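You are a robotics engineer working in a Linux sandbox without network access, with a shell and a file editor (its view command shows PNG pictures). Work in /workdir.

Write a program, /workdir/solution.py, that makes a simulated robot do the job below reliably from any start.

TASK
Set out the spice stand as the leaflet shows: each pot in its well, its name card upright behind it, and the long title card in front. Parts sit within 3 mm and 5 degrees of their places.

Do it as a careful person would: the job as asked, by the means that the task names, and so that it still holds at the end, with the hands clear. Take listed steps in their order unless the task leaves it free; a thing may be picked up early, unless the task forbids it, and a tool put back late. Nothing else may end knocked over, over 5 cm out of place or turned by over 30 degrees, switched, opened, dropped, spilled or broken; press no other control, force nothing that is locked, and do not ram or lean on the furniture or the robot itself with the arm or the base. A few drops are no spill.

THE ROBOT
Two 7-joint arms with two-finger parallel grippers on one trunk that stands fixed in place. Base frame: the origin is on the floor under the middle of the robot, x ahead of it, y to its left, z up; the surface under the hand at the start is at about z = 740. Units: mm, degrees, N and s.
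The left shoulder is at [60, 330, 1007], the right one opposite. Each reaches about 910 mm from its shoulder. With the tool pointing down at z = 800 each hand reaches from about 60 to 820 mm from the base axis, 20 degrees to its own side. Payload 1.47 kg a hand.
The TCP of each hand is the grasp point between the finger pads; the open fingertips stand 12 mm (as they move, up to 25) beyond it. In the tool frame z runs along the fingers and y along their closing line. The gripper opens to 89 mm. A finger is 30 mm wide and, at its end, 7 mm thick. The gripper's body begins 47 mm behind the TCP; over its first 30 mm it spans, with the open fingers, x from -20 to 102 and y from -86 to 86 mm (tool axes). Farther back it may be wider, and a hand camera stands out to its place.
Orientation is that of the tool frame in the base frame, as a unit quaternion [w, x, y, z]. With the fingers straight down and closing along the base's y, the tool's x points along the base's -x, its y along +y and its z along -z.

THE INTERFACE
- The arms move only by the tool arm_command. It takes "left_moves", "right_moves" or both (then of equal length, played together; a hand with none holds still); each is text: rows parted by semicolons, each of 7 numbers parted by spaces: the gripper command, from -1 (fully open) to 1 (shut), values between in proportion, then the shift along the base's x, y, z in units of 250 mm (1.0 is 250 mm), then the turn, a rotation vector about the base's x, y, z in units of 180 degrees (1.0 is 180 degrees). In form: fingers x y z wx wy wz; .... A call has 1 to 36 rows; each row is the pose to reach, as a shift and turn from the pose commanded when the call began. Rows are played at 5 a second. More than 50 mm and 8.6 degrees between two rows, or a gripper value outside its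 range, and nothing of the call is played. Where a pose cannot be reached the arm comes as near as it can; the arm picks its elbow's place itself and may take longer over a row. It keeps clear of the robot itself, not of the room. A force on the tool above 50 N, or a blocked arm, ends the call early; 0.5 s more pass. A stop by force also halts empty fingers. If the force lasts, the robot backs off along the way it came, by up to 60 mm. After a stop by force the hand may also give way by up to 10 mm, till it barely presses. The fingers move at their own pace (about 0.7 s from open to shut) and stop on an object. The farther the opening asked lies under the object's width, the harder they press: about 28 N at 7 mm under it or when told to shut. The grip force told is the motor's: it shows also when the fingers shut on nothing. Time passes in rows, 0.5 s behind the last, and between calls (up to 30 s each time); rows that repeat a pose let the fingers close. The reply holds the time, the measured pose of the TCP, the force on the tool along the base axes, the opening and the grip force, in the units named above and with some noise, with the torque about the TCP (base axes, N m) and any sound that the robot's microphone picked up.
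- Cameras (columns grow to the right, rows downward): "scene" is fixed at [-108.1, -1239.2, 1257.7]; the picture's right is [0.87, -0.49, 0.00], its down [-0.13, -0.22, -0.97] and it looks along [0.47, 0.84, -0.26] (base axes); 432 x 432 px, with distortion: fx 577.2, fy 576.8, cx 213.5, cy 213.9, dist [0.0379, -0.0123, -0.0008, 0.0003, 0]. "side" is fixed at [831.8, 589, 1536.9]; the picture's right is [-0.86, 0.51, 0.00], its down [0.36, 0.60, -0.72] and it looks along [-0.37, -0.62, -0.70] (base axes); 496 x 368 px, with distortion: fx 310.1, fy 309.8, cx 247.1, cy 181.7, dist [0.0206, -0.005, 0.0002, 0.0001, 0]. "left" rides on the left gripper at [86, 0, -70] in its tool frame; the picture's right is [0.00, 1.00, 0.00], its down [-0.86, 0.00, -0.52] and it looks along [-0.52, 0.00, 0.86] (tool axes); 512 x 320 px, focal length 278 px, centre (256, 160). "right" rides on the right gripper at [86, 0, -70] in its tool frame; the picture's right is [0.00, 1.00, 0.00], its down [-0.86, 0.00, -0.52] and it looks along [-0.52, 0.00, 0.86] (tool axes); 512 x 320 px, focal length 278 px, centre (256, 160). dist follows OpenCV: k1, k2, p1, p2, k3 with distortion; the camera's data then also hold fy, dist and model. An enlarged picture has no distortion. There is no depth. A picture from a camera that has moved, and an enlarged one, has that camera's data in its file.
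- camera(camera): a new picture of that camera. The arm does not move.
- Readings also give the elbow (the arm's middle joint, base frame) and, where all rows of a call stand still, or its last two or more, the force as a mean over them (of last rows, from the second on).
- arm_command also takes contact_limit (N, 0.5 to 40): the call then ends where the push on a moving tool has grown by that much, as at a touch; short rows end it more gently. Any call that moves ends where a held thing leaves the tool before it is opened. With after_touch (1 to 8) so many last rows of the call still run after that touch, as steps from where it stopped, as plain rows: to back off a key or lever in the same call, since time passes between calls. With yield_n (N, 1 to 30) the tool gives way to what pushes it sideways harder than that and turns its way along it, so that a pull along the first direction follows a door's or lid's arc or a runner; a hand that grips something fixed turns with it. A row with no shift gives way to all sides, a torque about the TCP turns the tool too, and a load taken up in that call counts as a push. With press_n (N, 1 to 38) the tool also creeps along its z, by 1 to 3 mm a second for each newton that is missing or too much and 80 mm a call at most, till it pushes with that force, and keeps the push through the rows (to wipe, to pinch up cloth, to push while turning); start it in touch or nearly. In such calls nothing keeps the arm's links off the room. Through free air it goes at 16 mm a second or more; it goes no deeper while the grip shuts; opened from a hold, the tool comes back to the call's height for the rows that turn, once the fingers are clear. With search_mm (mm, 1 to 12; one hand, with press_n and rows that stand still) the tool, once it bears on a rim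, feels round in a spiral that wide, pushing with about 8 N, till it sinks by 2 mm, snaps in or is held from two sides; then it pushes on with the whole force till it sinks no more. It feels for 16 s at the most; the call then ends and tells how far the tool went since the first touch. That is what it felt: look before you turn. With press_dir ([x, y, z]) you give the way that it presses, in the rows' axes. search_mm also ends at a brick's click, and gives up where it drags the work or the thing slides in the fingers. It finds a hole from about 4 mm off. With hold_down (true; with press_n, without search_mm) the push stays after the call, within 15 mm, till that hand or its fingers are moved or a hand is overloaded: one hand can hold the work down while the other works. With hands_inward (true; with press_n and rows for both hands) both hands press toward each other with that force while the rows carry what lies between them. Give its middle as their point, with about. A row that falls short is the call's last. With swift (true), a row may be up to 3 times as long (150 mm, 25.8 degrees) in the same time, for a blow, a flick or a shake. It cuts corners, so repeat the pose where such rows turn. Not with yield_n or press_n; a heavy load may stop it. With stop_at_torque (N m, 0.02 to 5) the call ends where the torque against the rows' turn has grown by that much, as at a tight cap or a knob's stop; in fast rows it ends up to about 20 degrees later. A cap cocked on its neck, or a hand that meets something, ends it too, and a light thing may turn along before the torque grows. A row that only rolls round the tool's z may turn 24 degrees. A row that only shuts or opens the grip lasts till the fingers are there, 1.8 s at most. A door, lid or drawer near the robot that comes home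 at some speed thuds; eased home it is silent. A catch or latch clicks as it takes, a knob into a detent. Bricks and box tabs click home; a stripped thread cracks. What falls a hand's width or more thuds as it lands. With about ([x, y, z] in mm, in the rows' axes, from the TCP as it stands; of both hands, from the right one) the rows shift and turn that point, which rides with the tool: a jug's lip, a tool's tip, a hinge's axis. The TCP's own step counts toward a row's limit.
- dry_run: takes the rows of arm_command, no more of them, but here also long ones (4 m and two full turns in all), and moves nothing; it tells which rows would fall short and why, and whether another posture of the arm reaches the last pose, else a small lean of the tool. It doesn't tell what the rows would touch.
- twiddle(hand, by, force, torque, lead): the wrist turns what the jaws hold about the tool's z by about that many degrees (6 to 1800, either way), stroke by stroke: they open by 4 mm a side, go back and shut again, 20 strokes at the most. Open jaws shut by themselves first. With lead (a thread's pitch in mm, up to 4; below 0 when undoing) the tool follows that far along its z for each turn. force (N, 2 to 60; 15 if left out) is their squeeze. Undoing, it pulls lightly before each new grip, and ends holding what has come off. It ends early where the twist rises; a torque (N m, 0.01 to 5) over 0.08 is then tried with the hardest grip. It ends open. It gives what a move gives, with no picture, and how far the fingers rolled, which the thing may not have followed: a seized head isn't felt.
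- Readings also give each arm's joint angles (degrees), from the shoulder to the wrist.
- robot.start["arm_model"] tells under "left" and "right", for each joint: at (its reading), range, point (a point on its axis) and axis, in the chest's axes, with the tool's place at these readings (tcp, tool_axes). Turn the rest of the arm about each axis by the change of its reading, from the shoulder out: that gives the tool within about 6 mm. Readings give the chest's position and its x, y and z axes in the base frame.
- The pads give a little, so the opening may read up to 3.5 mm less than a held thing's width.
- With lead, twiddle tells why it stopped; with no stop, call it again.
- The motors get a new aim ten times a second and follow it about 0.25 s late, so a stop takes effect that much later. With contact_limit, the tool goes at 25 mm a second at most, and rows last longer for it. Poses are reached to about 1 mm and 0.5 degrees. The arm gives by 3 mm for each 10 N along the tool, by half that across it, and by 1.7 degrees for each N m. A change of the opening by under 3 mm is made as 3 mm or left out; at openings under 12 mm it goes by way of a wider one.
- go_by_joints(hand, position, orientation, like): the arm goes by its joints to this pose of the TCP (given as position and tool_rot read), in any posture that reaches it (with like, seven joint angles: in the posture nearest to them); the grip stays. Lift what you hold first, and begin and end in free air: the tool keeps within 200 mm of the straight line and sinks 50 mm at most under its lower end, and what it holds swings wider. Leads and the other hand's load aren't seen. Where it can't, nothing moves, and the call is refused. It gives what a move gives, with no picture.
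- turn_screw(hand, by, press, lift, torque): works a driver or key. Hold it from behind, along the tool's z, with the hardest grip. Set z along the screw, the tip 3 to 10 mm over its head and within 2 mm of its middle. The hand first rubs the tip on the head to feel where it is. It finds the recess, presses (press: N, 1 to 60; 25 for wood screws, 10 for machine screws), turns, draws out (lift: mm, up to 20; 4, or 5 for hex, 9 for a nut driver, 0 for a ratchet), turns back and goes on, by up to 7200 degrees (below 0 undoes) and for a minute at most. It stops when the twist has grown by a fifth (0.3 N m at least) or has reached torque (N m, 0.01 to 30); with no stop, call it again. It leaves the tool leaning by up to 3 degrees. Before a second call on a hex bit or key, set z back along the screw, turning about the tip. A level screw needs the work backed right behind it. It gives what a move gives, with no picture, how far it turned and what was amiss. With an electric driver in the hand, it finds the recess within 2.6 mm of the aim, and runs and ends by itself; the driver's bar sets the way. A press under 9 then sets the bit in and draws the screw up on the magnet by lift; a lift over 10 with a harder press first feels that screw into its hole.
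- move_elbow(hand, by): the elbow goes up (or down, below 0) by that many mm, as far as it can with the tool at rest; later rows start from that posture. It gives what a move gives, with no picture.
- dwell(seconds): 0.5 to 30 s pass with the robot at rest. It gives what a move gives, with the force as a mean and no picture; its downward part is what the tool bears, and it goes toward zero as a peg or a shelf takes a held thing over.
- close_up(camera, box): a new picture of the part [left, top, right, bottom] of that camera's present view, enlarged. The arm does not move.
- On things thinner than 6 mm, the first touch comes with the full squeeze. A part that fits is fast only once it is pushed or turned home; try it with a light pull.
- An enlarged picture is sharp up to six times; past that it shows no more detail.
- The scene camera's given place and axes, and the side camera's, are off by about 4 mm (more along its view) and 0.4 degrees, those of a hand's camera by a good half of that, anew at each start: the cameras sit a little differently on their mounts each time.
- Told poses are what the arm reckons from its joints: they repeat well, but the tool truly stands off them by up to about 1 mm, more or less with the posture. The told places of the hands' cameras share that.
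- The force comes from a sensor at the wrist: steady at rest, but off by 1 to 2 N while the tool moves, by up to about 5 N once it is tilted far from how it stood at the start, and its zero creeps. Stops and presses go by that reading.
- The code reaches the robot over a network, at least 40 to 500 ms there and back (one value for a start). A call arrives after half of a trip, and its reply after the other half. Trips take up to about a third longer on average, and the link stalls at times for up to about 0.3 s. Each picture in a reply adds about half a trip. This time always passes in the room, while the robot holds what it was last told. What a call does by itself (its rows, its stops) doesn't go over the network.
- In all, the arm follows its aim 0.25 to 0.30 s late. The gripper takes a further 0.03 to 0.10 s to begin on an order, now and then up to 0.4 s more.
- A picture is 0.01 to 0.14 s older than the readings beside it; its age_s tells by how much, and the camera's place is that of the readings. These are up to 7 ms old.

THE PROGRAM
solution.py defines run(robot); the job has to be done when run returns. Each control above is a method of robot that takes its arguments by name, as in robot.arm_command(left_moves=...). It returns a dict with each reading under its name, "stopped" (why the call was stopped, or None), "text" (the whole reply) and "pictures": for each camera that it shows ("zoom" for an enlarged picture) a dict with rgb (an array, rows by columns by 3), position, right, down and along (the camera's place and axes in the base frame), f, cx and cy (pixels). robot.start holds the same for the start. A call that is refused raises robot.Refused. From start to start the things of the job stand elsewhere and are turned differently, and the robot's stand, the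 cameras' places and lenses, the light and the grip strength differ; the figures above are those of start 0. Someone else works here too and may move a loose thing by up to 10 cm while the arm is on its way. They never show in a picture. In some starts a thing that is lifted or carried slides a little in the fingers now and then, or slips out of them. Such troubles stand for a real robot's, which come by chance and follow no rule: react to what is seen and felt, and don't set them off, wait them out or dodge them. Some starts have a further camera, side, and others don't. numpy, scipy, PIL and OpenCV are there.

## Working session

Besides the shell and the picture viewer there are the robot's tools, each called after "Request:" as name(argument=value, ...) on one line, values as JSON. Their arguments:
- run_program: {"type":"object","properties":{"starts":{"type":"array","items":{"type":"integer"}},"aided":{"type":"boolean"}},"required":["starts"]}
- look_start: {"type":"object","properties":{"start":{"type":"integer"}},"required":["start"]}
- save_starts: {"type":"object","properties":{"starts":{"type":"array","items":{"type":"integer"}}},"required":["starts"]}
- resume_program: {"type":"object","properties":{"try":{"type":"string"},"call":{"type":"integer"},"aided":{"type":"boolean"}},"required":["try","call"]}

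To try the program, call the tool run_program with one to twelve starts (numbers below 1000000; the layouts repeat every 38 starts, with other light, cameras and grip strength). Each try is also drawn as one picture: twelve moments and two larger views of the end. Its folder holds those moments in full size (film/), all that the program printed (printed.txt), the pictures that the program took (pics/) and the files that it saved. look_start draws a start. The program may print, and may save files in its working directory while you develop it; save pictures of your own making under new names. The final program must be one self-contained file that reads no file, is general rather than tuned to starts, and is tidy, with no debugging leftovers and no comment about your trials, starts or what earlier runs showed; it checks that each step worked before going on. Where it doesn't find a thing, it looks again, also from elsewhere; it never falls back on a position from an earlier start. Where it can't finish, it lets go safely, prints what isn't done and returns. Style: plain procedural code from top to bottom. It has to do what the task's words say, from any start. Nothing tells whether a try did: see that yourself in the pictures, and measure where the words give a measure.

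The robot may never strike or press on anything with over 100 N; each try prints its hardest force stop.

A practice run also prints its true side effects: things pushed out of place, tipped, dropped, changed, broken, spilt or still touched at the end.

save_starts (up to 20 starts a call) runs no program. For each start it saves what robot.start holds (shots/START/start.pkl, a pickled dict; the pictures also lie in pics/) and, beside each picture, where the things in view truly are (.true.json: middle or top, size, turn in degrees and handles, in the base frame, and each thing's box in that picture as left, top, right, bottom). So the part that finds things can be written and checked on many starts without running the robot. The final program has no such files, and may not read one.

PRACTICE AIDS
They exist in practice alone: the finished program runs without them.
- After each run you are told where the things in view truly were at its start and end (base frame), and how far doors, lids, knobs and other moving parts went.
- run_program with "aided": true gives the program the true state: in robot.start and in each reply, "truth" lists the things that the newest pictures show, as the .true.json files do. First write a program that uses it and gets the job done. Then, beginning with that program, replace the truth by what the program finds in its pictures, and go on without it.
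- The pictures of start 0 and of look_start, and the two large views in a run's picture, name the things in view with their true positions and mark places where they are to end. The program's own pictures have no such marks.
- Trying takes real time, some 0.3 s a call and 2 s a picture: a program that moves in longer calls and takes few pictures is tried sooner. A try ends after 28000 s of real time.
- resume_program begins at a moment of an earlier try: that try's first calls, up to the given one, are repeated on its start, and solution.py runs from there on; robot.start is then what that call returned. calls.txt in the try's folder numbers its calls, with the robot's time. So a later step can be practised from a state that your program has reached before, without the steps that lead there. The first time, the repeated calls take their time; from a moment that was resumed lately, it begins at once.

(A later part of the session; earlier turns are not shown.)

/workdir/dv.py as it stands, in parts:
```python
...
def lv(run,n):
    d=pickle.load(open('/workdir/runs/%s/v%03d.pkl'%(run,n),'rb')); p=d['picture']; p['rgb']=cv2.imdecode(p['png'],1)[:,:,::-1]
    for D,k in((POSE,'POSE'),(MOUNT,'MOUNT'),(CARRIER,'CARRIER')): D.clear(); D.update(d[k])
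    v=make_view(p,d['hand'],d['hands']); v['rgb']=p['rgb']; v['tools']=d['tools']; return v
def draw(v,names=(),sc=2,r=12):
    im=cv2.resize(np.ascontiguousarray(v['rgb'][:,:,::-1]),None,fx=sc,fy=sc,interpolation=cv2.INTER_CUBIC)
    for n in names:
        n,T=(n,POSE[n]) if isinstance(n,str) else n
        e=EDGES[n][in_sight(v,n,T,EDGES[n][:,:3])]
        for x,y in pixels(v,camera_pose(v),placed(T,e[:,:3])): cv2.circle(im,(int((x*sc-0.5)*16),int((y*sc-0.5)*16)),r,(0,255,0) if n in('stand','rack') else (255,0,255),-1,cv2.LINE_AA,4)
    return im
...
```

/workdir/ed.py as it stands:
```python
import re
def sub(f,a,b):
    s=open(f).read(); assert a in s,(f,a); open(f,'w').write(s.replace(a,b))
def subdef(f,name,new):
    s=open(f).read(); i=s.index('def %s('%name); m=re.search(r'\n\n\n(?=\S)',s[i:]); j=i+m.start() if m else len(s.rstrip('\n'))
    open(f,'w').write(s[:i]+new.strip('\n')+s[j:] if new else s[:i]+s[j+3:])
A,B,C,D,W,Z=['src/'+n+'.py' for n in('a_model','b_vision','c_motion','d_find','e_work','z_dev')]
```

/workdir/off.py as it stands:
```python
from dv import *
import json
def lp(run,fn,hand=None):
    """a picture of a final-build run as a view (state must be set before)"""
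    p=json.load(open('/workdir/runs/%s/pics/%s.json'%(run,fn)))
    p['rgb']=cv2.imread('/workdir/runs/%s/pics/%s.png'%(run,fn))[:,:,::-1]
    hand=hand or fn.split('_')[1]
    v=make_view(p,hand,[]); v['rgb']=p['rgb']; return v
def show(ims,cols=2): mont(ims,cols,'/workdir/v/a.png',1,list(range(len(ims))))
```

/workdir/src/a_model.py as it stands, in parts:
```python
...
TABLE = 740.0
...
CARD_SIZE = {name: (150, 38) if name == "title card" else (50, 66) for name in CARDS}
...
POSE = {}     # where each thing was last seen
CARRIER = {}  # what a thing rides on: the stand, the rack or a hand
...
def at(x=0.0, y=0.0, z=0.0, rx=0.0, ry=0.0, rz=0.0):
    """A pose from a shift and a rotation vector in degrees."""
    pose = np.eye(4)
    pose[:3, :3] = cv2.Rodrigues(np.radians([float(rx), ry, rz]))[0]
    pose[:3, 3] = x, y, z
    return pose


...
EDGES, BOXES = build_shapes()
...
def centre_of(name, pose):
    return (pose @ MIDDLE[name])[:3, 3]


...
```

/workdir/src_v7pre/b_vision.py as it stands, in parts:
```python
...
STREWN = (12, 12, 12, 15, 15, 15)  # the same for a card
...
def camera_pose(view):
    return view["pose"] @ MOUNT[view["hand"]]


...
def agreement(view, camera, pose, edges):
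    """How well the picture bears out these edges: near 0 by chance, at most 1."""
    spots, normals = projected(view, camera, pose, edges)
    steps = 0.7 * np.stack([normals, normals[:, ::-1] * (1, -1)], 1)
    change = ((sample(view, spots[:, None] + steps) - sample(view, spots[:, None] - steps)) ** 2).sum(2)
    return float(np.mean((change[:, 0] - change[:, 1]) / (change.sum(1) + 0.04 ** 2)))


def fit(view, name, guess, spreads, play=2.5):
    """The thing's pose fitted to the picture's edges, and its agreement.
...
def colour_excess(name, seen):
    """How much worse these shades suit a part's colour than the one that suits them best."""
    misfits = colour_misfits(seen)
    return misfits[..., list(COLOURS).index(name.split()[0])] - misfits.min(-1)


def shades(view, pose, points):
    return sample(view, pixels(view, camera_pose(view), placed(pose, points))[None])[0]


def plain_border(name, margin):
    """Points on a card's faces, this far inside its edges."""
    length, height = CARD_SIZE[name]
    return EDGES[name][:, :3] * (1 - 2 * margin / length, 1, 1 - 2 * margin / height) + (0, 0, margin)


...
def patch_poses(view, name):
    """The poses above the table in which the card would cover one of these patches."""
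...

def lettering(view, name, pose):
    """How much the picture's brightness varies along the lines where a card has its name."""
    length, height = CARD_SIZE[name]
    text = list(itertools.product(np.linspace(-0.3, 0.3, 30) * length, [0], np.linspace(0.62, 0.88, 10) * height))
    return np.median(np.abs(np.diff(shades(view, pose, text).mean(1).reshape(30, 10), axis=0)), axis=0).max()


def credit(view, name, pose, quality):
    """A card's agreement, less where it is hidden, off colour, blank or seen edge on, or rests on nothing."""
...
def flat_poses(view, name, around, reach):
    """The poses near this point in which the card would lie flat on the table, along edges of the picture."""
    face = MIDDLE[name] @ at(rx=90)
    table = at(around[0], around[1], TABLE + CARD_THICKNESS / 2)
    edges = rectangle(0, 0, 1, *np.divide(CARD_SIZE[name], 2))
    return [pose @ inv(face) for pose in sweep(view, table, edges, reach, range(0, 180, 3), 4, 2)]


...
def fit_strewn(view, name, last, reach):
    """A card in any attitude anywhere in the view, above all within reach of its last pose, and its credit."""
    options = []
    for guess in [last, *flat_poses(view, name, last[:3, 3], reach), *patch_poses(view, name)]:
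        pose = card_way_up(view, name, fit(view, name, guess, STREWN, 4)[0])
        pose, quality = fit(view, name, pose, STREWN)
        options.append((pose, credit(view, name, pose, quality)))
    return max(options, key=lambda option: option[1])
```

View /workdir/v/a.png

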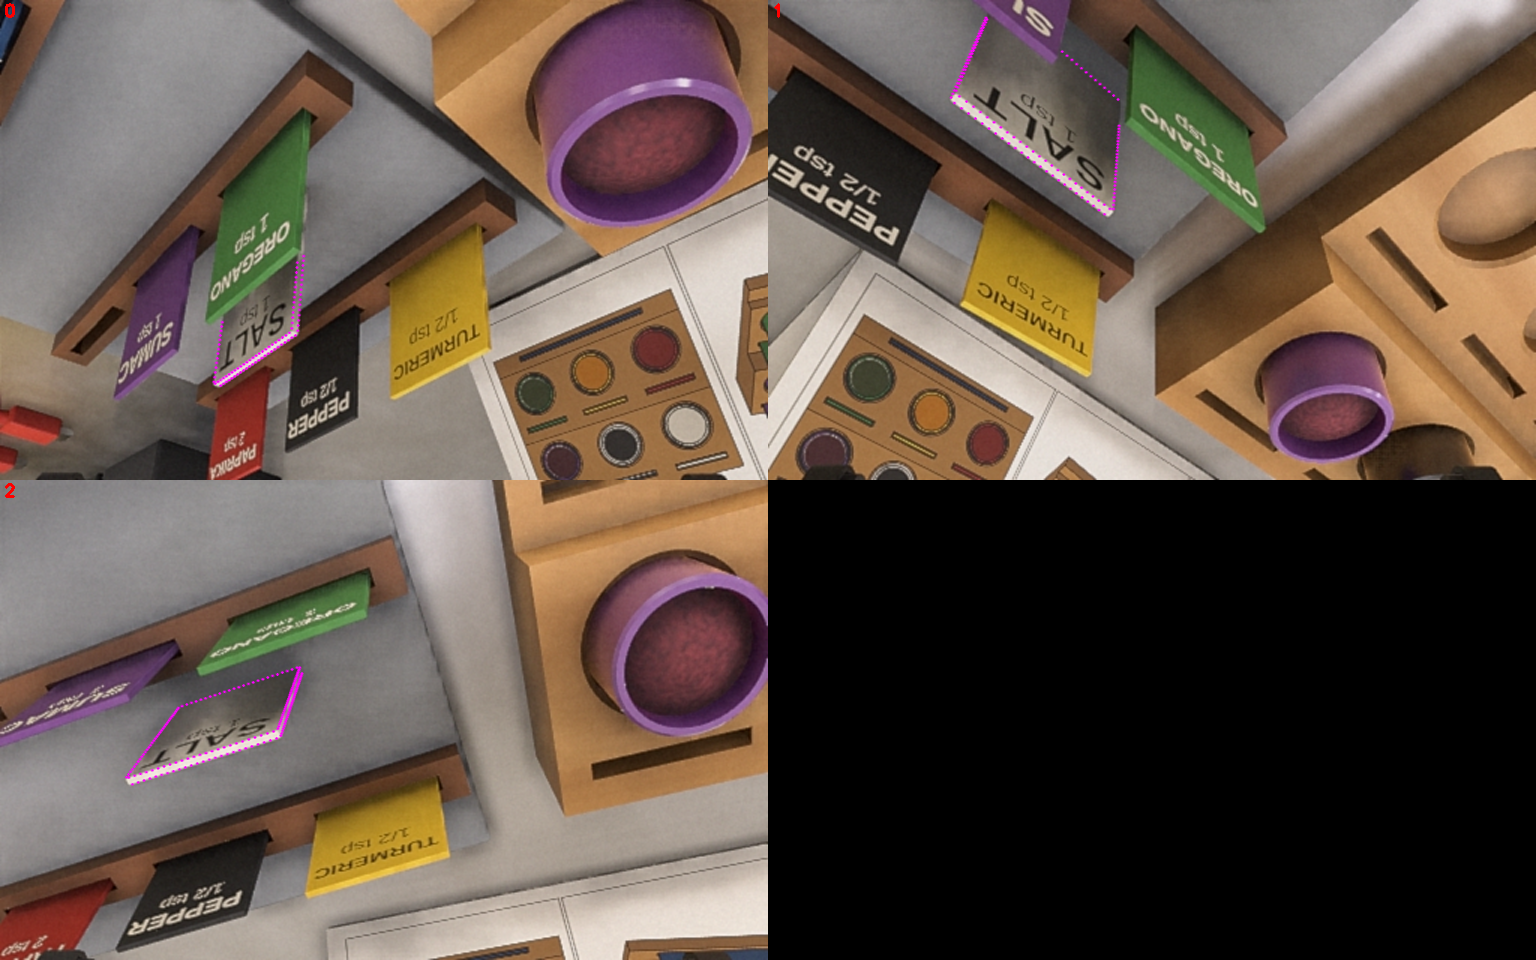

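```bash
cd /workdir; cat h_a.txt | awk '$4!="ok" || $6>30' | head -30; wc -l h_a.txt; cat e22.py mkset.py; python3 -c "import cv2; print(cv2.__version__, cv2.createLineSegmentDetector)"
```

```text
7 h_a.txt
from dv import *
from multiprocessing import Pool
cv2.setNumThreads(1)
S,N=pickle.load(open('cardset.pkl','rb'))
def one(s):
    run,n,name,c,t,close=s
    v=lv(run,n); POSE.pop(name,None); CARRIER.pop(name,None); t0=time.time()
    rng=np.random.default_rng(n)
    last=at(*(np.array(c)+rng.uniform(-15,15,3)*(1,1,0)),rx=30)@inv(MIDDLE[name])
    if s in N:
        C=camera_pose(v); last=at(*(C[:3,3]+C[:3,2]*(760-C[2,3])/C[2,2]))
    p,m=fit_fallen(v,name,last) if close else fit_strewn(v,name,at(*(camera_pose(v)[:3,3]+camera_pose(v)[:3,2]*(740-camera_pose(v)[2,3])/camera_pose(v)[2,2])),250)
    return p,m,time.time()-t0
with Pool(2) as P: R=P.map(one,S+N,4)
ok=0;okc=0;wrong=0
for (run,n,name,c,t,close),(p,m,dt) in zip(S,R):
    e=norm(centre_of(name,p)-c); et=abs(np.degrees(np.arccos(p[2,2].clip(-1,1)))-t)
    good=e<(6 if close else 30) and (et<15 or not close); sure=m>(SURE if close else 0.5); ok+=good and sure; wrong+=sure and not good
    if not (good and sure): print(run[1:3]+run[9:],n,name[:4],'C' if close else 'O','m %.2f err %.0f tilt %.0f/%d'%(m,e,et,t),'' if good else 'BAD',end=' | ')
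print(); print('ok',ok,'of',len(S),'wrong and sure',wrong,'time %.1f'%np.mean([r[2] for r in R]))
print('neg',[(s[0][1:3]+s[0][9:],s[1],s[2][:4],round(r[1],2)) for s,r in zip(N,R[len(S):]) if r[1]>0.5],len(N))
pickle.dump(R,open('e22.pkl','wb'))
from dv import *
import re,os,sys
S=[];N=[]
for run in sorted(os.listdir('runs')):
    if int(run[:3])<58 or not os.path.exists('runs/%s/log.txt'%run): continue
    seen={}
    for l in open('runs/%s/log.txt'%run):
        m=re.search(r'TUMBLED v(\d+) (\w+ card) .* TRUE (\[.*\]) (\d+)',l)
        if m: seen[int(m[1])]=(m[2],eval(m[3]),int(m[4]))
    cnt={}
    for n,(name,c,t) in seen.items():
        if run=='060_start9' and n>73: continue
        v=lv(run,n); px=pixels(v,camera_pose(v),np.array(c)); close=norm(camera_pose(v)[:3,3]-c)<300
        if not ((px>v['size']*0.15).all() and (px<v['size']*0.85).all()):
            if ((px<-30).any() or (px>v['size']+30).any()):
                key=(name,'neg'); cnt[key]=cnt.get(key,0)+1
                if cnt[key]<=(12 if name[:4] in('salt','pepp') else 2): N.append((run,n,name,c,t,close))
            continue
        key=(name,tuple(np.round(np.array(c)/10)),close); cnt[key]=cnt.get(key,0)+1
        if cnt[key]<=((6 if name[:4] in('salt','pepp') else 2) if close else 2): S.append((run,n,name,c,t,close))
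pickle.dump((S,N),open('cardset.pkl','wb')); print(len(S),sum(s[5] for s in S),len(N))
4.12.0 <built-in function createLineSegmentDetector>
```

```bash
cd /workdir; cat h_a.txt; cat > p23.py <<'EOF'
from ed import *
sub(B,'def lettering(','''def corners_seen(view):
    """The picture's straight edges that meet in pairs, each pair as its three end points."""
    grey = (80 * (view["image"].mean(2) - 3)).clip(0, 255).astype(np.uint8)
    for scale in (0.9, 0.5):
        found = cv2.createLineSegmentDetector(cv2.LSD_REFINE_STD, scale, 0.6, 0.7).detect(grey)[0]
        ends = np.zeros((0, 2, 2)) if found is None else found.reshape(-1, 2, 2) + 0.5
        ends = ends[norm(ends[:, 0] - ends[:, 1], axis=1) > view["f"] / 25]
        ends = np.vstack([ends, ends[:, ::-1]])
        for i, j in np.argwhere(np.triu(norm(ends[:, None, 0] - ends[:, 0], axis=2) < view["f"] / 35)):
            ways = (ends[[i, j], 1] - ends[[i, j], 0]).T
            if abs(np.linalg.det(ways)) > 0.3 * norm(ways, axis=0).prod():
                corner = ends[i, 0] + ways[:, 0] * np.linalg.solve(ways, ends[j, 0] - ends[i, 0])[0]
                yield np.array([ends[i, 1], corner, ends[j, 1]])


def corner_poses(view, name, count=12):
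    """The likeliest poses in which two sides of the card would lie along edges of the picture."""
    (length, height), camera, options = CARD_SIZE[name], camera_pose(view), []
    sides = np.array([(length / 2, 0, height), (-length / 2, 0, height), (-length / 2, 0, 0)])
    for ends, sense in itertools.product(corners_seen(view), (1, -1)):
        rays = (ends[::sense] - view["centre"]) / view["f"]
        for turn, shift in zip(*cv2.solveP3P(sides, rays, np.eye(3), None, cv2.SOLVEPNP_AP3P)[1:]):
            pose = camera @ at(*shift[:, 0], *np.degrees(turn[:, 0]))
            if 0 < shift[2, 0] < 650 and -40 < centre_of(name, pose)[2] - TABLE < 150:
                rim = EDGES[name][::3]
                in_colour = colour_excess(name, np.median(shades(view, pose, plain_border(name, 4)[::6]), axis=0))
                options.append((agreement(view, camera, pose, rim) - in_colour, pose))
    return [pose for _, pose in sorted(options, key=lambda option: -option[0])[:count]]


def lettering(''')
sub(B,'''    for guess in [last, *flat_poses(view, name, last[:3, 3], reach), *patch_poses(view, name)]:
''','''    guesses = [last, *flat_poses(view, name, last[:3, 3], reach), *patch_poses(view, name), *corner_poses(view, name)]
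    for guess in guesses:
''')
EOF
python3 p23.py; cat > o4.py <<'EOF'
from off import *
v=lv('067_start431',18); name='salt card'; POSE.pop(name,None); CARRIER.pop(name,None)
true=at(650,-195,752,rz=-87); ims=[]
for fn in ('116_right','118_zoom','122_zoom','126_zoom','128_right','131_zoom','135_zoom','139_zoom','141_right'):
    v=lp('066_start431',fn,'right')
    p,q=fit(v,name,true,STREWN); t=time.time(); cs=list(corners_seen(v)); P=corner_poses(v,name,40); t=time.time()-t
    print(fn,'true fit q %.2f credit %.2f'%(q,credit(v,name,p,q)),len(cs),'%.1f s'%t,[round(norm(centre_of(name,x)-centre_of(name,true))) for x in P])
    pose,q=fit_strewn(v,name,at(628,-160,752,rz=-87),100); print('   found',centre_of(name,pose),q)
    im=draw(v,[(name,pose)],1)
    for c in cs: cv2.polylines(im,[c.astype(np.int32)],False,(0,255,255))
    ims.append(im)
show(ims,3)
EOF
OMP_NUM_THREADS=1 python3 o4.py
```

```text
100 paprika card ok 3 2 s [57. 31. 21.] [309.  92.  21.]
101 sumac card ok 4 20 s [-92. 112.  16.] [196. 122.  16.]
102 paprika card ok 5 10 s [-69. 129.  11.] [ 238. -210.   11.]
103 pepper card ok 4 4 s [-6. 15. 23.] [284.  89.  23.]
104 turmeric card ok 3 2 s [-91.  65.  23.] [177.  71.  23.]
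105 title card ok 3 5 s [-60. -39.  25.] [212.  48.  25.]
106 salt card ok 4 4 s [-0.  1. 25.] [289.  75.  25.]
107 paprika card ok 5 12 s [21. 72. 25.] [271. 109.  25.]
108 turmeric card ok 3 2 s [72. -2. 25.] [350. 120.  25.]
109 oregano card ok 4 3 s [-78. 102.  20.] [161. 140.  20.]
110 paprika card ok 3 1 s [ 42. -10.  25.] [323.  59.  25.]
111 pepper card ok 3 3 s [71. 35. 25.] [348. 117.  25.]
112 oregano card ok 3 1 s [ 9. 29. 21.] [281. 137.  21.]
113 salt card noroom 1 8 s [-114.   49.   17.] [145. 127.  17.]
116_right true fit q 0.80 credit 0.64 438 0.3 s [212, 268, 300, 206, 553, 244, 160, 67, 329, 273, 359, 168, 111, 168, 318, 272, 632, 128, 646, 137, 63, 234, 85, 161, 360, 606, 590, 326, 331, 231, 86, 626, 436, 192, 312, 130, 271, 218, 236, 244]
   found [ 633.54 -277.58  804.48] 0.756275894313023
118_zoom true fit q 0.87 credit 0.69 198 0.2 s [205, 213, 146, 140, 145, 95, 162, 100, 210, 102, 213, 121, 136, 104, 140, 103, 122, 107, 164, 165, 118, 118, 143, 91, 97, 84, 56, 142, 105, 36, 171, 138, 99, 147, 146, 161, 94, 137, 39, 141]
   found [ 655.57 -234.8   782.91] 0.2623752379554442
122_zoom true fit q 0.86 credit 0.65 178 0.2 s [110, 110, 70, 109, 81, 106, 106, 109, 96, 105, 48, 91, 81, 101, 78, 102, 167, 90, 83, 159, 180, 90, 107, 85, 129, 96, 79, 167, 97, 83, 49, 114, 98, 102, 127, 106, 132, 108, 109, 76]
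   found [ 714.09 -177.12  855.05] 0.43281030755050015
126_zoom true fit q 0.86 credit 0.45 142 0.1 s [43, 76, 49, 49, 154, 151, 35, 44, 51, 17, 174, 160, 131, 132, 168, 157, 45, 71, 97, 64, 75, 60, 88, 130, 88, 80, 243, 66, 46, 93, 57, 11, 157, 116, 85, 43, 69, 60, 57, 45]
   found [ 663.77 -154.01  759.21] 0.37285488859891697
128_right true fit q 0.74 credit 0.27 518 0.4 s [373, 357, 377, 244, 304, 326, 376, 379, 374, 389, 295, 300, 296, 268, 345, 363, 109, 211, 430, 200, 478, 225, 304, 251, 394, 77, 184, 307, 195, 128, 107, 391, 213, 295, 377, 395, 71, 210, 180, 396]
   found [ 623.53 -139.94  821.11] 0.5956899992209128
131_zoom true fit q 0.84 credit 0.64 217 0.2 s [253, 212, 121, 121, 127, 152, 115, 110, 112, 153, 231, 101, 211, 124, 147, 86, 37, 222, 77, 158, 83, 122, 218, 104, 138, 96, 151, 115, 156, 148, 113, 119, 108, 133, 145, 94, 129, 33, 198, 76]
   found [ 670.86 -301.56  756.77] 0.46874845052685216
135_zoom true fit q 0.87 credit 0.65 259 0.2 s [283, 234, 453, 408, 209, 348, 239, 249, 333, 250, 301, 30, 188, 516, 441, 371, 199, 174, 207, 101, 76, 171, 371, 95, 128, 333, 234, 345, 393, 379, 395, 265, 486, 51, 90, 253, 321, 323, 218, 267]
   found [811.99  83.65 767.42] 0.5205092949079659
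139_zoom true fit q 0.70 credit -0.02 73 0.1 s [46, 99, 40, 50, 113, 117, 31, 133, 82, 112, 141, 142, 111, 112, 166, 75, 73, 142, 80, 136, 143, 115, 136, 40, 116, 84, 102, 68, 140, 92, 137, 85, 103, 137, 69, 90, 135, 99, 125, 50]
   found [ 627.62 -147.98  783.13] 0.15892832246953142
141_right true fit q 0.73 credit 0.62 531 0.4 s [171, 104, 96, 88, 260, 125, 313, 349, 183, 68, 145, 576, 261, 4, 143, 121, 365, 65, 207, 74, 60, 155, 107, 181, 345, 88, 93, 257, 459, 401, 285, 67, 165, 234, 102, 97, 188, 98, 100, 187]
   found [878.72  94.35 761.71] 0.6043573021888733
```

View /workdir/v/a.png

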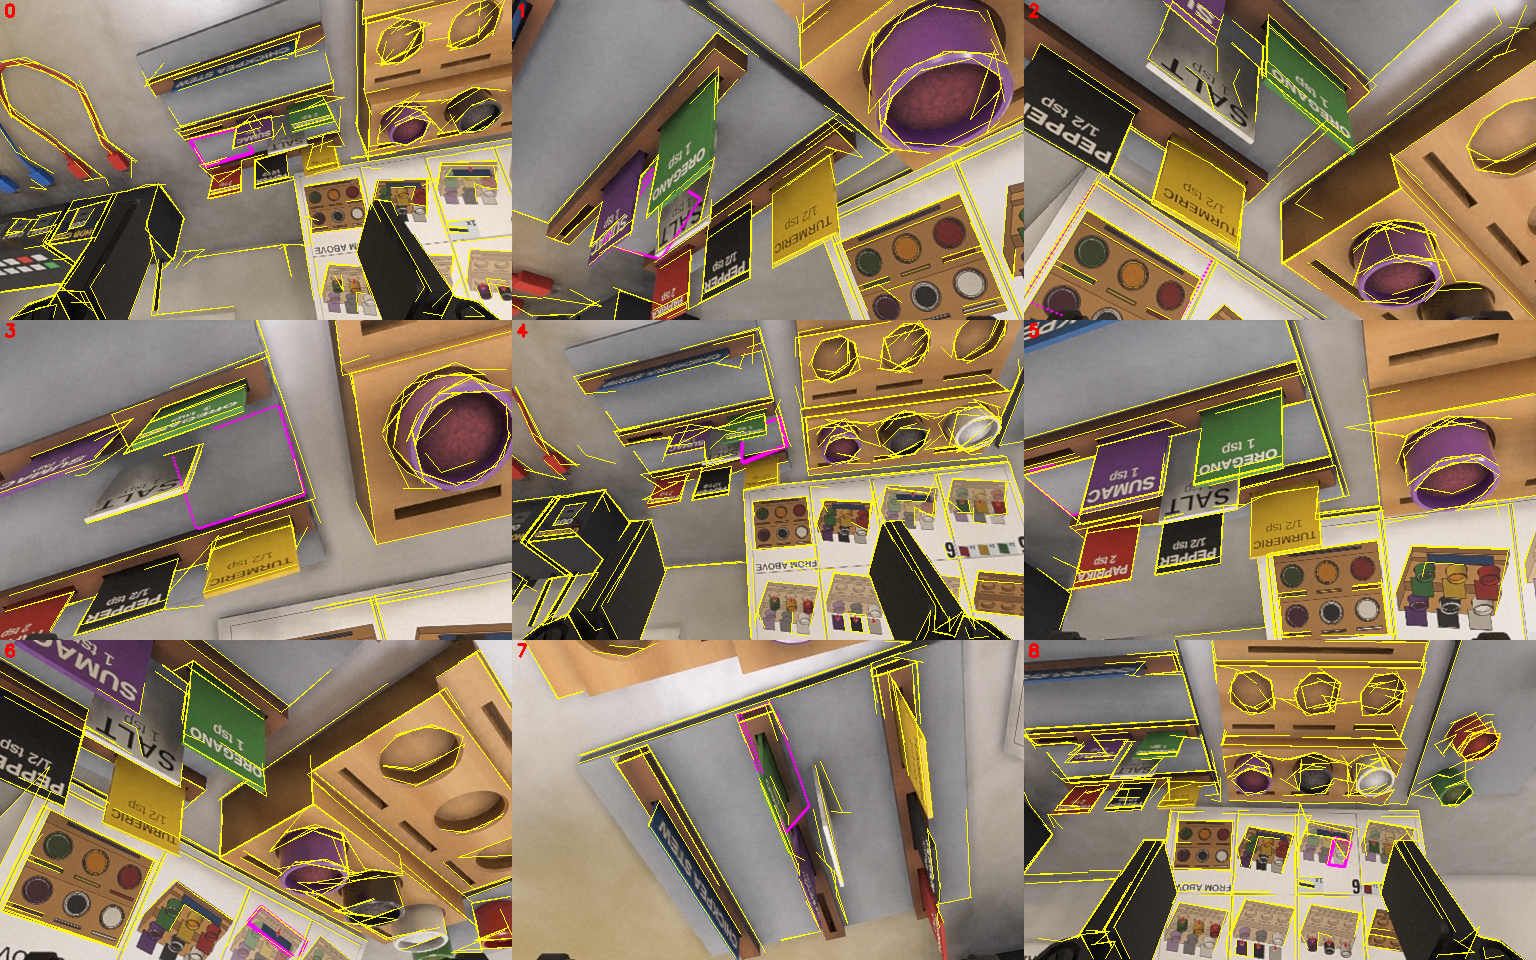

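```bash
cd /workdir && ps aux | grep -E "h1.py|python" | grep -v grep | head; ls; wc -l src/*.py; tail -5 h_a.txt; tail -5 h_b.txt
```

```text
__pycache__
build.sh
cardset.pkl
cols.pkl
core.py
dims.py
dv.py
e1.py
e10.py
e11.py
e12.py
e13.py
e14.py
e15.py
e16.py
e17.py
e18.py
e19.py
e2.py
e20.py
e21.py
e22.pkl
e22.py
e23.py
e24.py
e25.py
e26.py
e27.py
e3.py
e4.py
e5.py
e6.py
e7.py
e8.py
e9.py
ed.py
efit.py
exp.py
final_1.py
final_2.py
h1.py
h_a.txt
hook_drop.py
judge.py
judge2.py
kin.py
lg.sh
lib0.py
lib1.py
mk6.sh
mkset.py
mont.py
o1.py
o2.py
o3.py
o4.py
off.py
p1.py
p10.py
p11.py
p12.py
p13.py
p14.py
p15.py
p16.py
p17.py
p18.py
p19.py
p2.py
p20.py
p21.py
p22.py
p23.py
p3.py
p4.py
p5.py
p6.py
p7.py
p8.py
p9.py
pics
prog.py
rect.py
runs
shots
solution.py
src
src_v1
src_v2
src_v3
src_v4
src_v5
src_v6
src_v7pre
start0
t1.py
t10.py
t11.py
t12.py
t13.py
t14.py
t15.py
t16.py
t17.py
t2.py
t20.py
t3.py
t4.py
t5.py
t6.py
t7.py
t8.py
t9.py
tools_truth.py
v
x.py
x1.py
x10.py
x11.py
x12.py
x13.py
x14.py
x15.py
x16.py
x2.py
x3.py
x4.py
x5.py
x6.py
x7.py
x8.py
x9.py
  230 src/a_model.py
  369 src/b_vision.py
  244 src/c_motion.py
  229 src/d_find.py
  867 src/e_work.py
  105 src/z_dev.py
 2044 total
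123 salt card ok 4 3 s [-134.   -1.    7.] [145.  95.   7.]
124 oregano card ok 3 3 s [-76.   5.  25.] [195.  36.  25.]
125 paprika card ok 8 15 s [-48.  25.  22.] [222.  54.  22.]
126 title card ok 3 6 s [-20. -90.  25.] [247. -85.  25.]
127 pepper card ok 4 3 s [17. 42. 25.] [-308. -174.   25.]tail: cannot open 'h_b.txt' for reading: No such file or directory
```

```bash
cd /workdir && cat src/a_model.py
```

```text
"""Set out the spice stand as its leaflet shows.

The left hand sets the pots. The right hand sets the cards while the left
hand's camera watches them. Poses are 4 x 4 matrices in the base frame, in mm.
"""
import heapq
import itertools

import cv2
import numpy as np
from numpy.linalg import inv, norm
from scipy.optimize import least_squares, linear_sum_assignment, linprog
from scipy.spatial.transform import Rotation

# ------------------------------------------------------------------ the job

# The leaflet's rows, from left to right as seen from the stand's front.
BACK_ROW = ("salt", "pepper", "sumac")
FRONT_ROW = ("paprika", "turmeric", "oregano")
COLOURS = {"salt": (180, 175, 170), "pepper": (62, 60, 58), "sumac": (105, 65, 115),
           "paprika": (155, 62, 55), "turmeric": (175, 142, 55), "oregano": (78, 118, 68),
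           "title": (55, 90, 135), "wood": (170, 125, 80)}
POTS = [spice + " pot" for spice in BACK_ROW + FRONT_ROW]
CARDS = [spice + " card" for spice in BACK_ROW + FRONT_ROW] + ["title card"]
STEPS = POTS[:3] + CARDS[:3] + POTS[3:] + CARDS[3:]

# A thing's frame: origin under its middle, x to the right, y to the back, z up.
TABLE = 740.0
BOARD = 12.0
TIERS = ((-96, -74, 19), (-74, 11, 30), (11, 96, 56))  # front, back, height
WELLS = [(x, y, z) for y, z in ((42, 56), (-43, 30)) for x in (-74, 0, 74)]
SLOTS = [(x, y + 39, z) for x, y, z in WELLS] + [(0, -87, 19)]
RACK_SLOTS = [(x, y, 24) for y in (80, 0) for x in (-72, 0, 72)] + [(0, -80, 24)]
DEPTH = 13.0  # of wells and slots
POT_RADIUS, POT_HEIGHT = 22.5, 38.0
CARD_SIZE = {name: (150, 38) if name == "title card" else (50, 66) for name in CARDS}
CARD_THICKNESS = 2.3

SHOULDER = {"left": np.array([60.0, 330.0, 1007.0]), "right": np.array([60.0, -330.0, 1007.0])}
FULLY_OPEN = 88.8

ROBOT = {}    # the robot and its last readings
AIM = {}      # the pose that each hand was last sent to
OPENING = {}  # the opening that each hand was last asked for
MOUNT = {}    # how each hand's camera truly sits, from where it is said to
POSE = {}     # where each thing was last seen
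CARRIER = {}  # what a thing rides on: the stand, the rack or a hand
LOST = {}     # where each missing part was last


class Trouble(Exception):
    """A step did not go as it should."""


# ----------------------------------------------------------------- geometry

def at(x=0.0, y=0.0, z=0.0, rx=0.0, ry=0.0, rz=0.0):
    """A pose from a shift and a rotation vector in degrees."""
    pose = np.eye(4)
    pose[:3, :3] = cv2.Rodrigues(np.radians([float(rx), ry, rz]))[0]
    pose[:3, 3] = x, y, z
    return pose


def parts(pose):
    """The six numbers from which at() makes this pose."""
    return np.r_[pose[:3, 3], Rotation.from_matrix(pose[:3, :3]).as_rotvec(degrees=True)]


def heading(vector):
    return np.degrees(np.arctan2(vector[1], vector[0]))


def placed(pose, points):
    return np.asarray(points, float) @ pose[:3, :3].T + pose[:3, 3]


def placed_edges(pose, edges):
    return np.c_[placed(pose, edges[:, :3]), edges[:, 3:] @ pose[:3, :3].T]


def line(a, b, spacing=3.0):
    """Edge samples (point, tangent) between two corners."""
    a, b = np.array(a, float), np.array(b, float)
    length = norm(b - a)
    steps = np.linspace(1.2, length - 1.2, max(3, int(length / spacing)))
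    return np.c_[a + np.outer(steps / length, b - a), np.tile((b - a) / length, (len(steps), 1))]


def rectangle(x, y, z, half_x, half_y, spacing=3.0):
    corners = [(x + i * half_x, y + j * half_y, z) for i, j in ((-1, -1), (1, -1), (1, 1), (-1, 1))]
    return np.vstack([line(corners[k - 1], corners[k], spacing) for k in range(4)])


def circle(x, y, z, radius, count=40):
    c, s = np.cos(np.arange(count) * 2 * np.pi / count), np.sin(np.arange(count) * 2 * np.pi / count)
    return np.c_[x + radius * c, y + radius * s, z + 0 * c, -s, c, 0 * c]


def block(xs, ys, zs, turn=0.0):
    """A box, as its pose and half sizes, from its limits."""
    limits = np.array([xs, ys, zs], float)
    return at(rz=turn) @ at(*limits.mean(1)), np.abs(np.diff(limits)[:, 0]) / 2


def build_shapes():
    """The edges that each thing shows, and the boxes that it fills."""
    edges, boxes = {}, {}
    stand = [line((-111, 96, 56), (111, 96, 56), 4)]
    for front, back, z in TIERS:
        stand += [line((-111, front, z), (111, front, z), 4)]
        stand += [line((x, front, z), (x, back, z)) for x in (-111, 111)]
    for x, y, z in WELLS:
        stand += [circle(x, y, z, 25.5), circle(x, y, z - 2, 23.5)]
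    stand += [rectangle(*slot, CARD_SIZE[name][0] / 2 + 1.3, 3.2) for slot, name in zip(SLOTS, CARDS)]
    edges["stand"] = np.vstack(stand)
    boxes["stand"] = [block((-111, 111), (front, back), (0, z)) for front, back, z in TIERS]

    rack = [rectangle(0, y, 24, 108, 9) for y in (-80, 0, 80)] + [rectangle(0, 0, BOARD, 110, 120, 6)]
    rack += [rectangle(*slot, CARD_SIZE[name][0] / 2 + 1.3, 3) for slot, name in zip(RACK_SLOTS, CARDS)]
    edges["rack"] = np.vstack(rack)
    boxes["rack"] = [block((-110, 110), (-120, 120), (0, BOARD))]
    boxes["rack"] += [block((-108, 108), (y - 9, y + 9), (BOARD, 24)) for y in (-80, 0, 80)]

    edges["pot board"] = rectangle(0, 0, BOARD, 85, 120)
    boxes["pot board"] = [block((-85, 85), (-120, 120), (0, BOARD))]

    for name in POTS:
        edges[name] = np.vstack([circle(0, 0, POT_HEIGHT - 1, POT_RADIUS), circle(0, 0, POT_HEIGHT, 19.5),
                                 circle(0, 0, 1.7, POT_RADIUS)])
        boxes[name] = [block((-21.5, 21.5), (-5.8, 5.8), (0, POT_HEIGHT), turn) for turn in range(0, 180, 30)]
    for name, (length, height) in CARD_SIZE.items():
        faces = [rectangle(0, height / 2, z * CARD_THICKNESS / 2, length / 2, height / 2, 2) for z in (-1, 1)]
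        edges[name] = placed_edges(at(rx=90), np.vstack(faces))
        boxes[name] = [block((-length / 2, length / 2), (-CARD_THICKNESS / 2, CARD_THICKNESS / 2), (0, height))]
    return edges, boxes


EDGES, BOXES = build_shapes()
SEAT = {name: at(x, y, z - DEPTH) for name, (x, y, z) in zip(POTS + CARDS, WELLS + SLOTS)}
RACK_SEAT = {name: at(x, y, BOARD) for name, (x, y, _) in zip(CARDS, RACK_SLOTS)}
DOWN = at(ry=180)
MIDDLE = {name: at(z=(POT_HEIGHT if name in POTS else CARD_SIZE[name][1]) / 2) for name in STEPS}
TABLE_TOP = block((0, 1200), (-900, 900), (0, TABLE))


def centre_of(name, pose):
    return (pose @ MIDDLE[name])[:3, 3]


def fingertip(opening):
    """How far the fingertips stand beyond the TCP at this opening."""
    return np.interp(opening, (30, 45, 62, 75, FULLY_OPEN), (24.4, 23.3, 21, 17.5, 12))


def hand_boxes(opening):
    """The fingers, the gripper's body, the wrist and the camera, in the tool frame."""
    tip, gap = fingertip(opening), opening / 2
    boxes = []
    for side in (-1, 1):
        boxes += [block((-15, 15), (side * gap, side * (gap + 7)), (tip - 42, tip)),
                  block((-15, 15), (side * gap, side * (gap + 13)), (tip - 42, tip - 9)),
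                  block((-15, 15), (side * gap, side * (gap + 20)), (-47, tip - 42)),
                  block((-12, 12), (side * gap, side * (55 + 0.7 * gap)), (-77, tip - 58))]
    return boxes + [block((-20, 20), (-55, 55), (-77, -47)), block((-42, 42), (-55, 55), (-290, -77)),
                    block((42, 102), (-24, 24), (-110, -47))]


def things(*leave_out):
    """The boxes of all known things, in the base frame."""
    return [(POSE[name] @ pose, half) for name in BOXES if name in POSE and name not in leave_out
            for pose, half in BOXES[name]]


def in_boxes(points, boxes):
    """The points in each box's own frame, and the boxes' half sizes."""
    poses, halves = (np.array(column) for column in zip(*boxes))
    return (np.atleast_2d(points) - poses[:, None, :3, 3]) @ poses[:, :3, :3], halves[:, None]


def hidden(points, eye, boxes, margin):
    """Which points have a box between them and the eye."""
    start, half = in_boxes(points, boxes)
    ray = in_boxes(eye, boxes)[0] - start + 1e-9
    a, b = (-half - margin - start) / ray, (half + margin - start) / ray
    enter, leave = np.minimum(a, b).max(2).clip(0), np.maximum(a, b).min(2)
    return ((enter < leave) & (leave < 1)).any(0)


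def skin(boxes, spacing=9.0):
    """Points along the edges of the boxes."""
    points = []
    for pose, half in boxes:
        axes = [np.linspace(-h, h, min(12, 2 + int(2 * h / spacing))) for h in half]
        grid = np.array(list(itertools.product(*axes)))
        points.append(placed(pose, grid[(np.abs(grid) > half - 1e-6).sum(1) >= 2]))
    return np.vstack(points)


def gaps(points, boxes):
    """The distance from each point to the nearest box; negative inside one."""
    local, half = in_boxes(points, boxes)
    outside = np.abs(local) - half
    return (norm(outside.clip(0), axis=2) + outside.max(2).clip(None, 0)).min(0)


def clearance(points, boxes):
    return gaps(points, boxes).min()


def cells(points):
    return ((points[..., :2] + (0, 1000)) / 2).astype(np.int32)


def relief(boxes):
    """A map of how high the boxes stand over the table."""
    heights = np.full((1000, 1000), TABLE, np.float32)
    for corners in sorted((skin([box], 999) for box in boxes), key=lambda corners: corners[:, 2].max()):
        cv2.fillConvexPoly(heights, cv2.convexHull(cells(corners)), corners[:, 2].max())
    return heights


def ground(heights, points):
    spots = cells(points).clip(0, len(heights) - 1)
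    return heights[spots[..., 1], spots[..., 0]]


def underside(boxes):
    """Points round the faces of a hand's boxes that look along the fingers, with a little room to spare."""
    return np.vstack([placed(pose, rectangle(0, 0, z, x + 1.5, y + 1.5, 4)[:, :3]) for pose, (x, y, z) in boxes])
```

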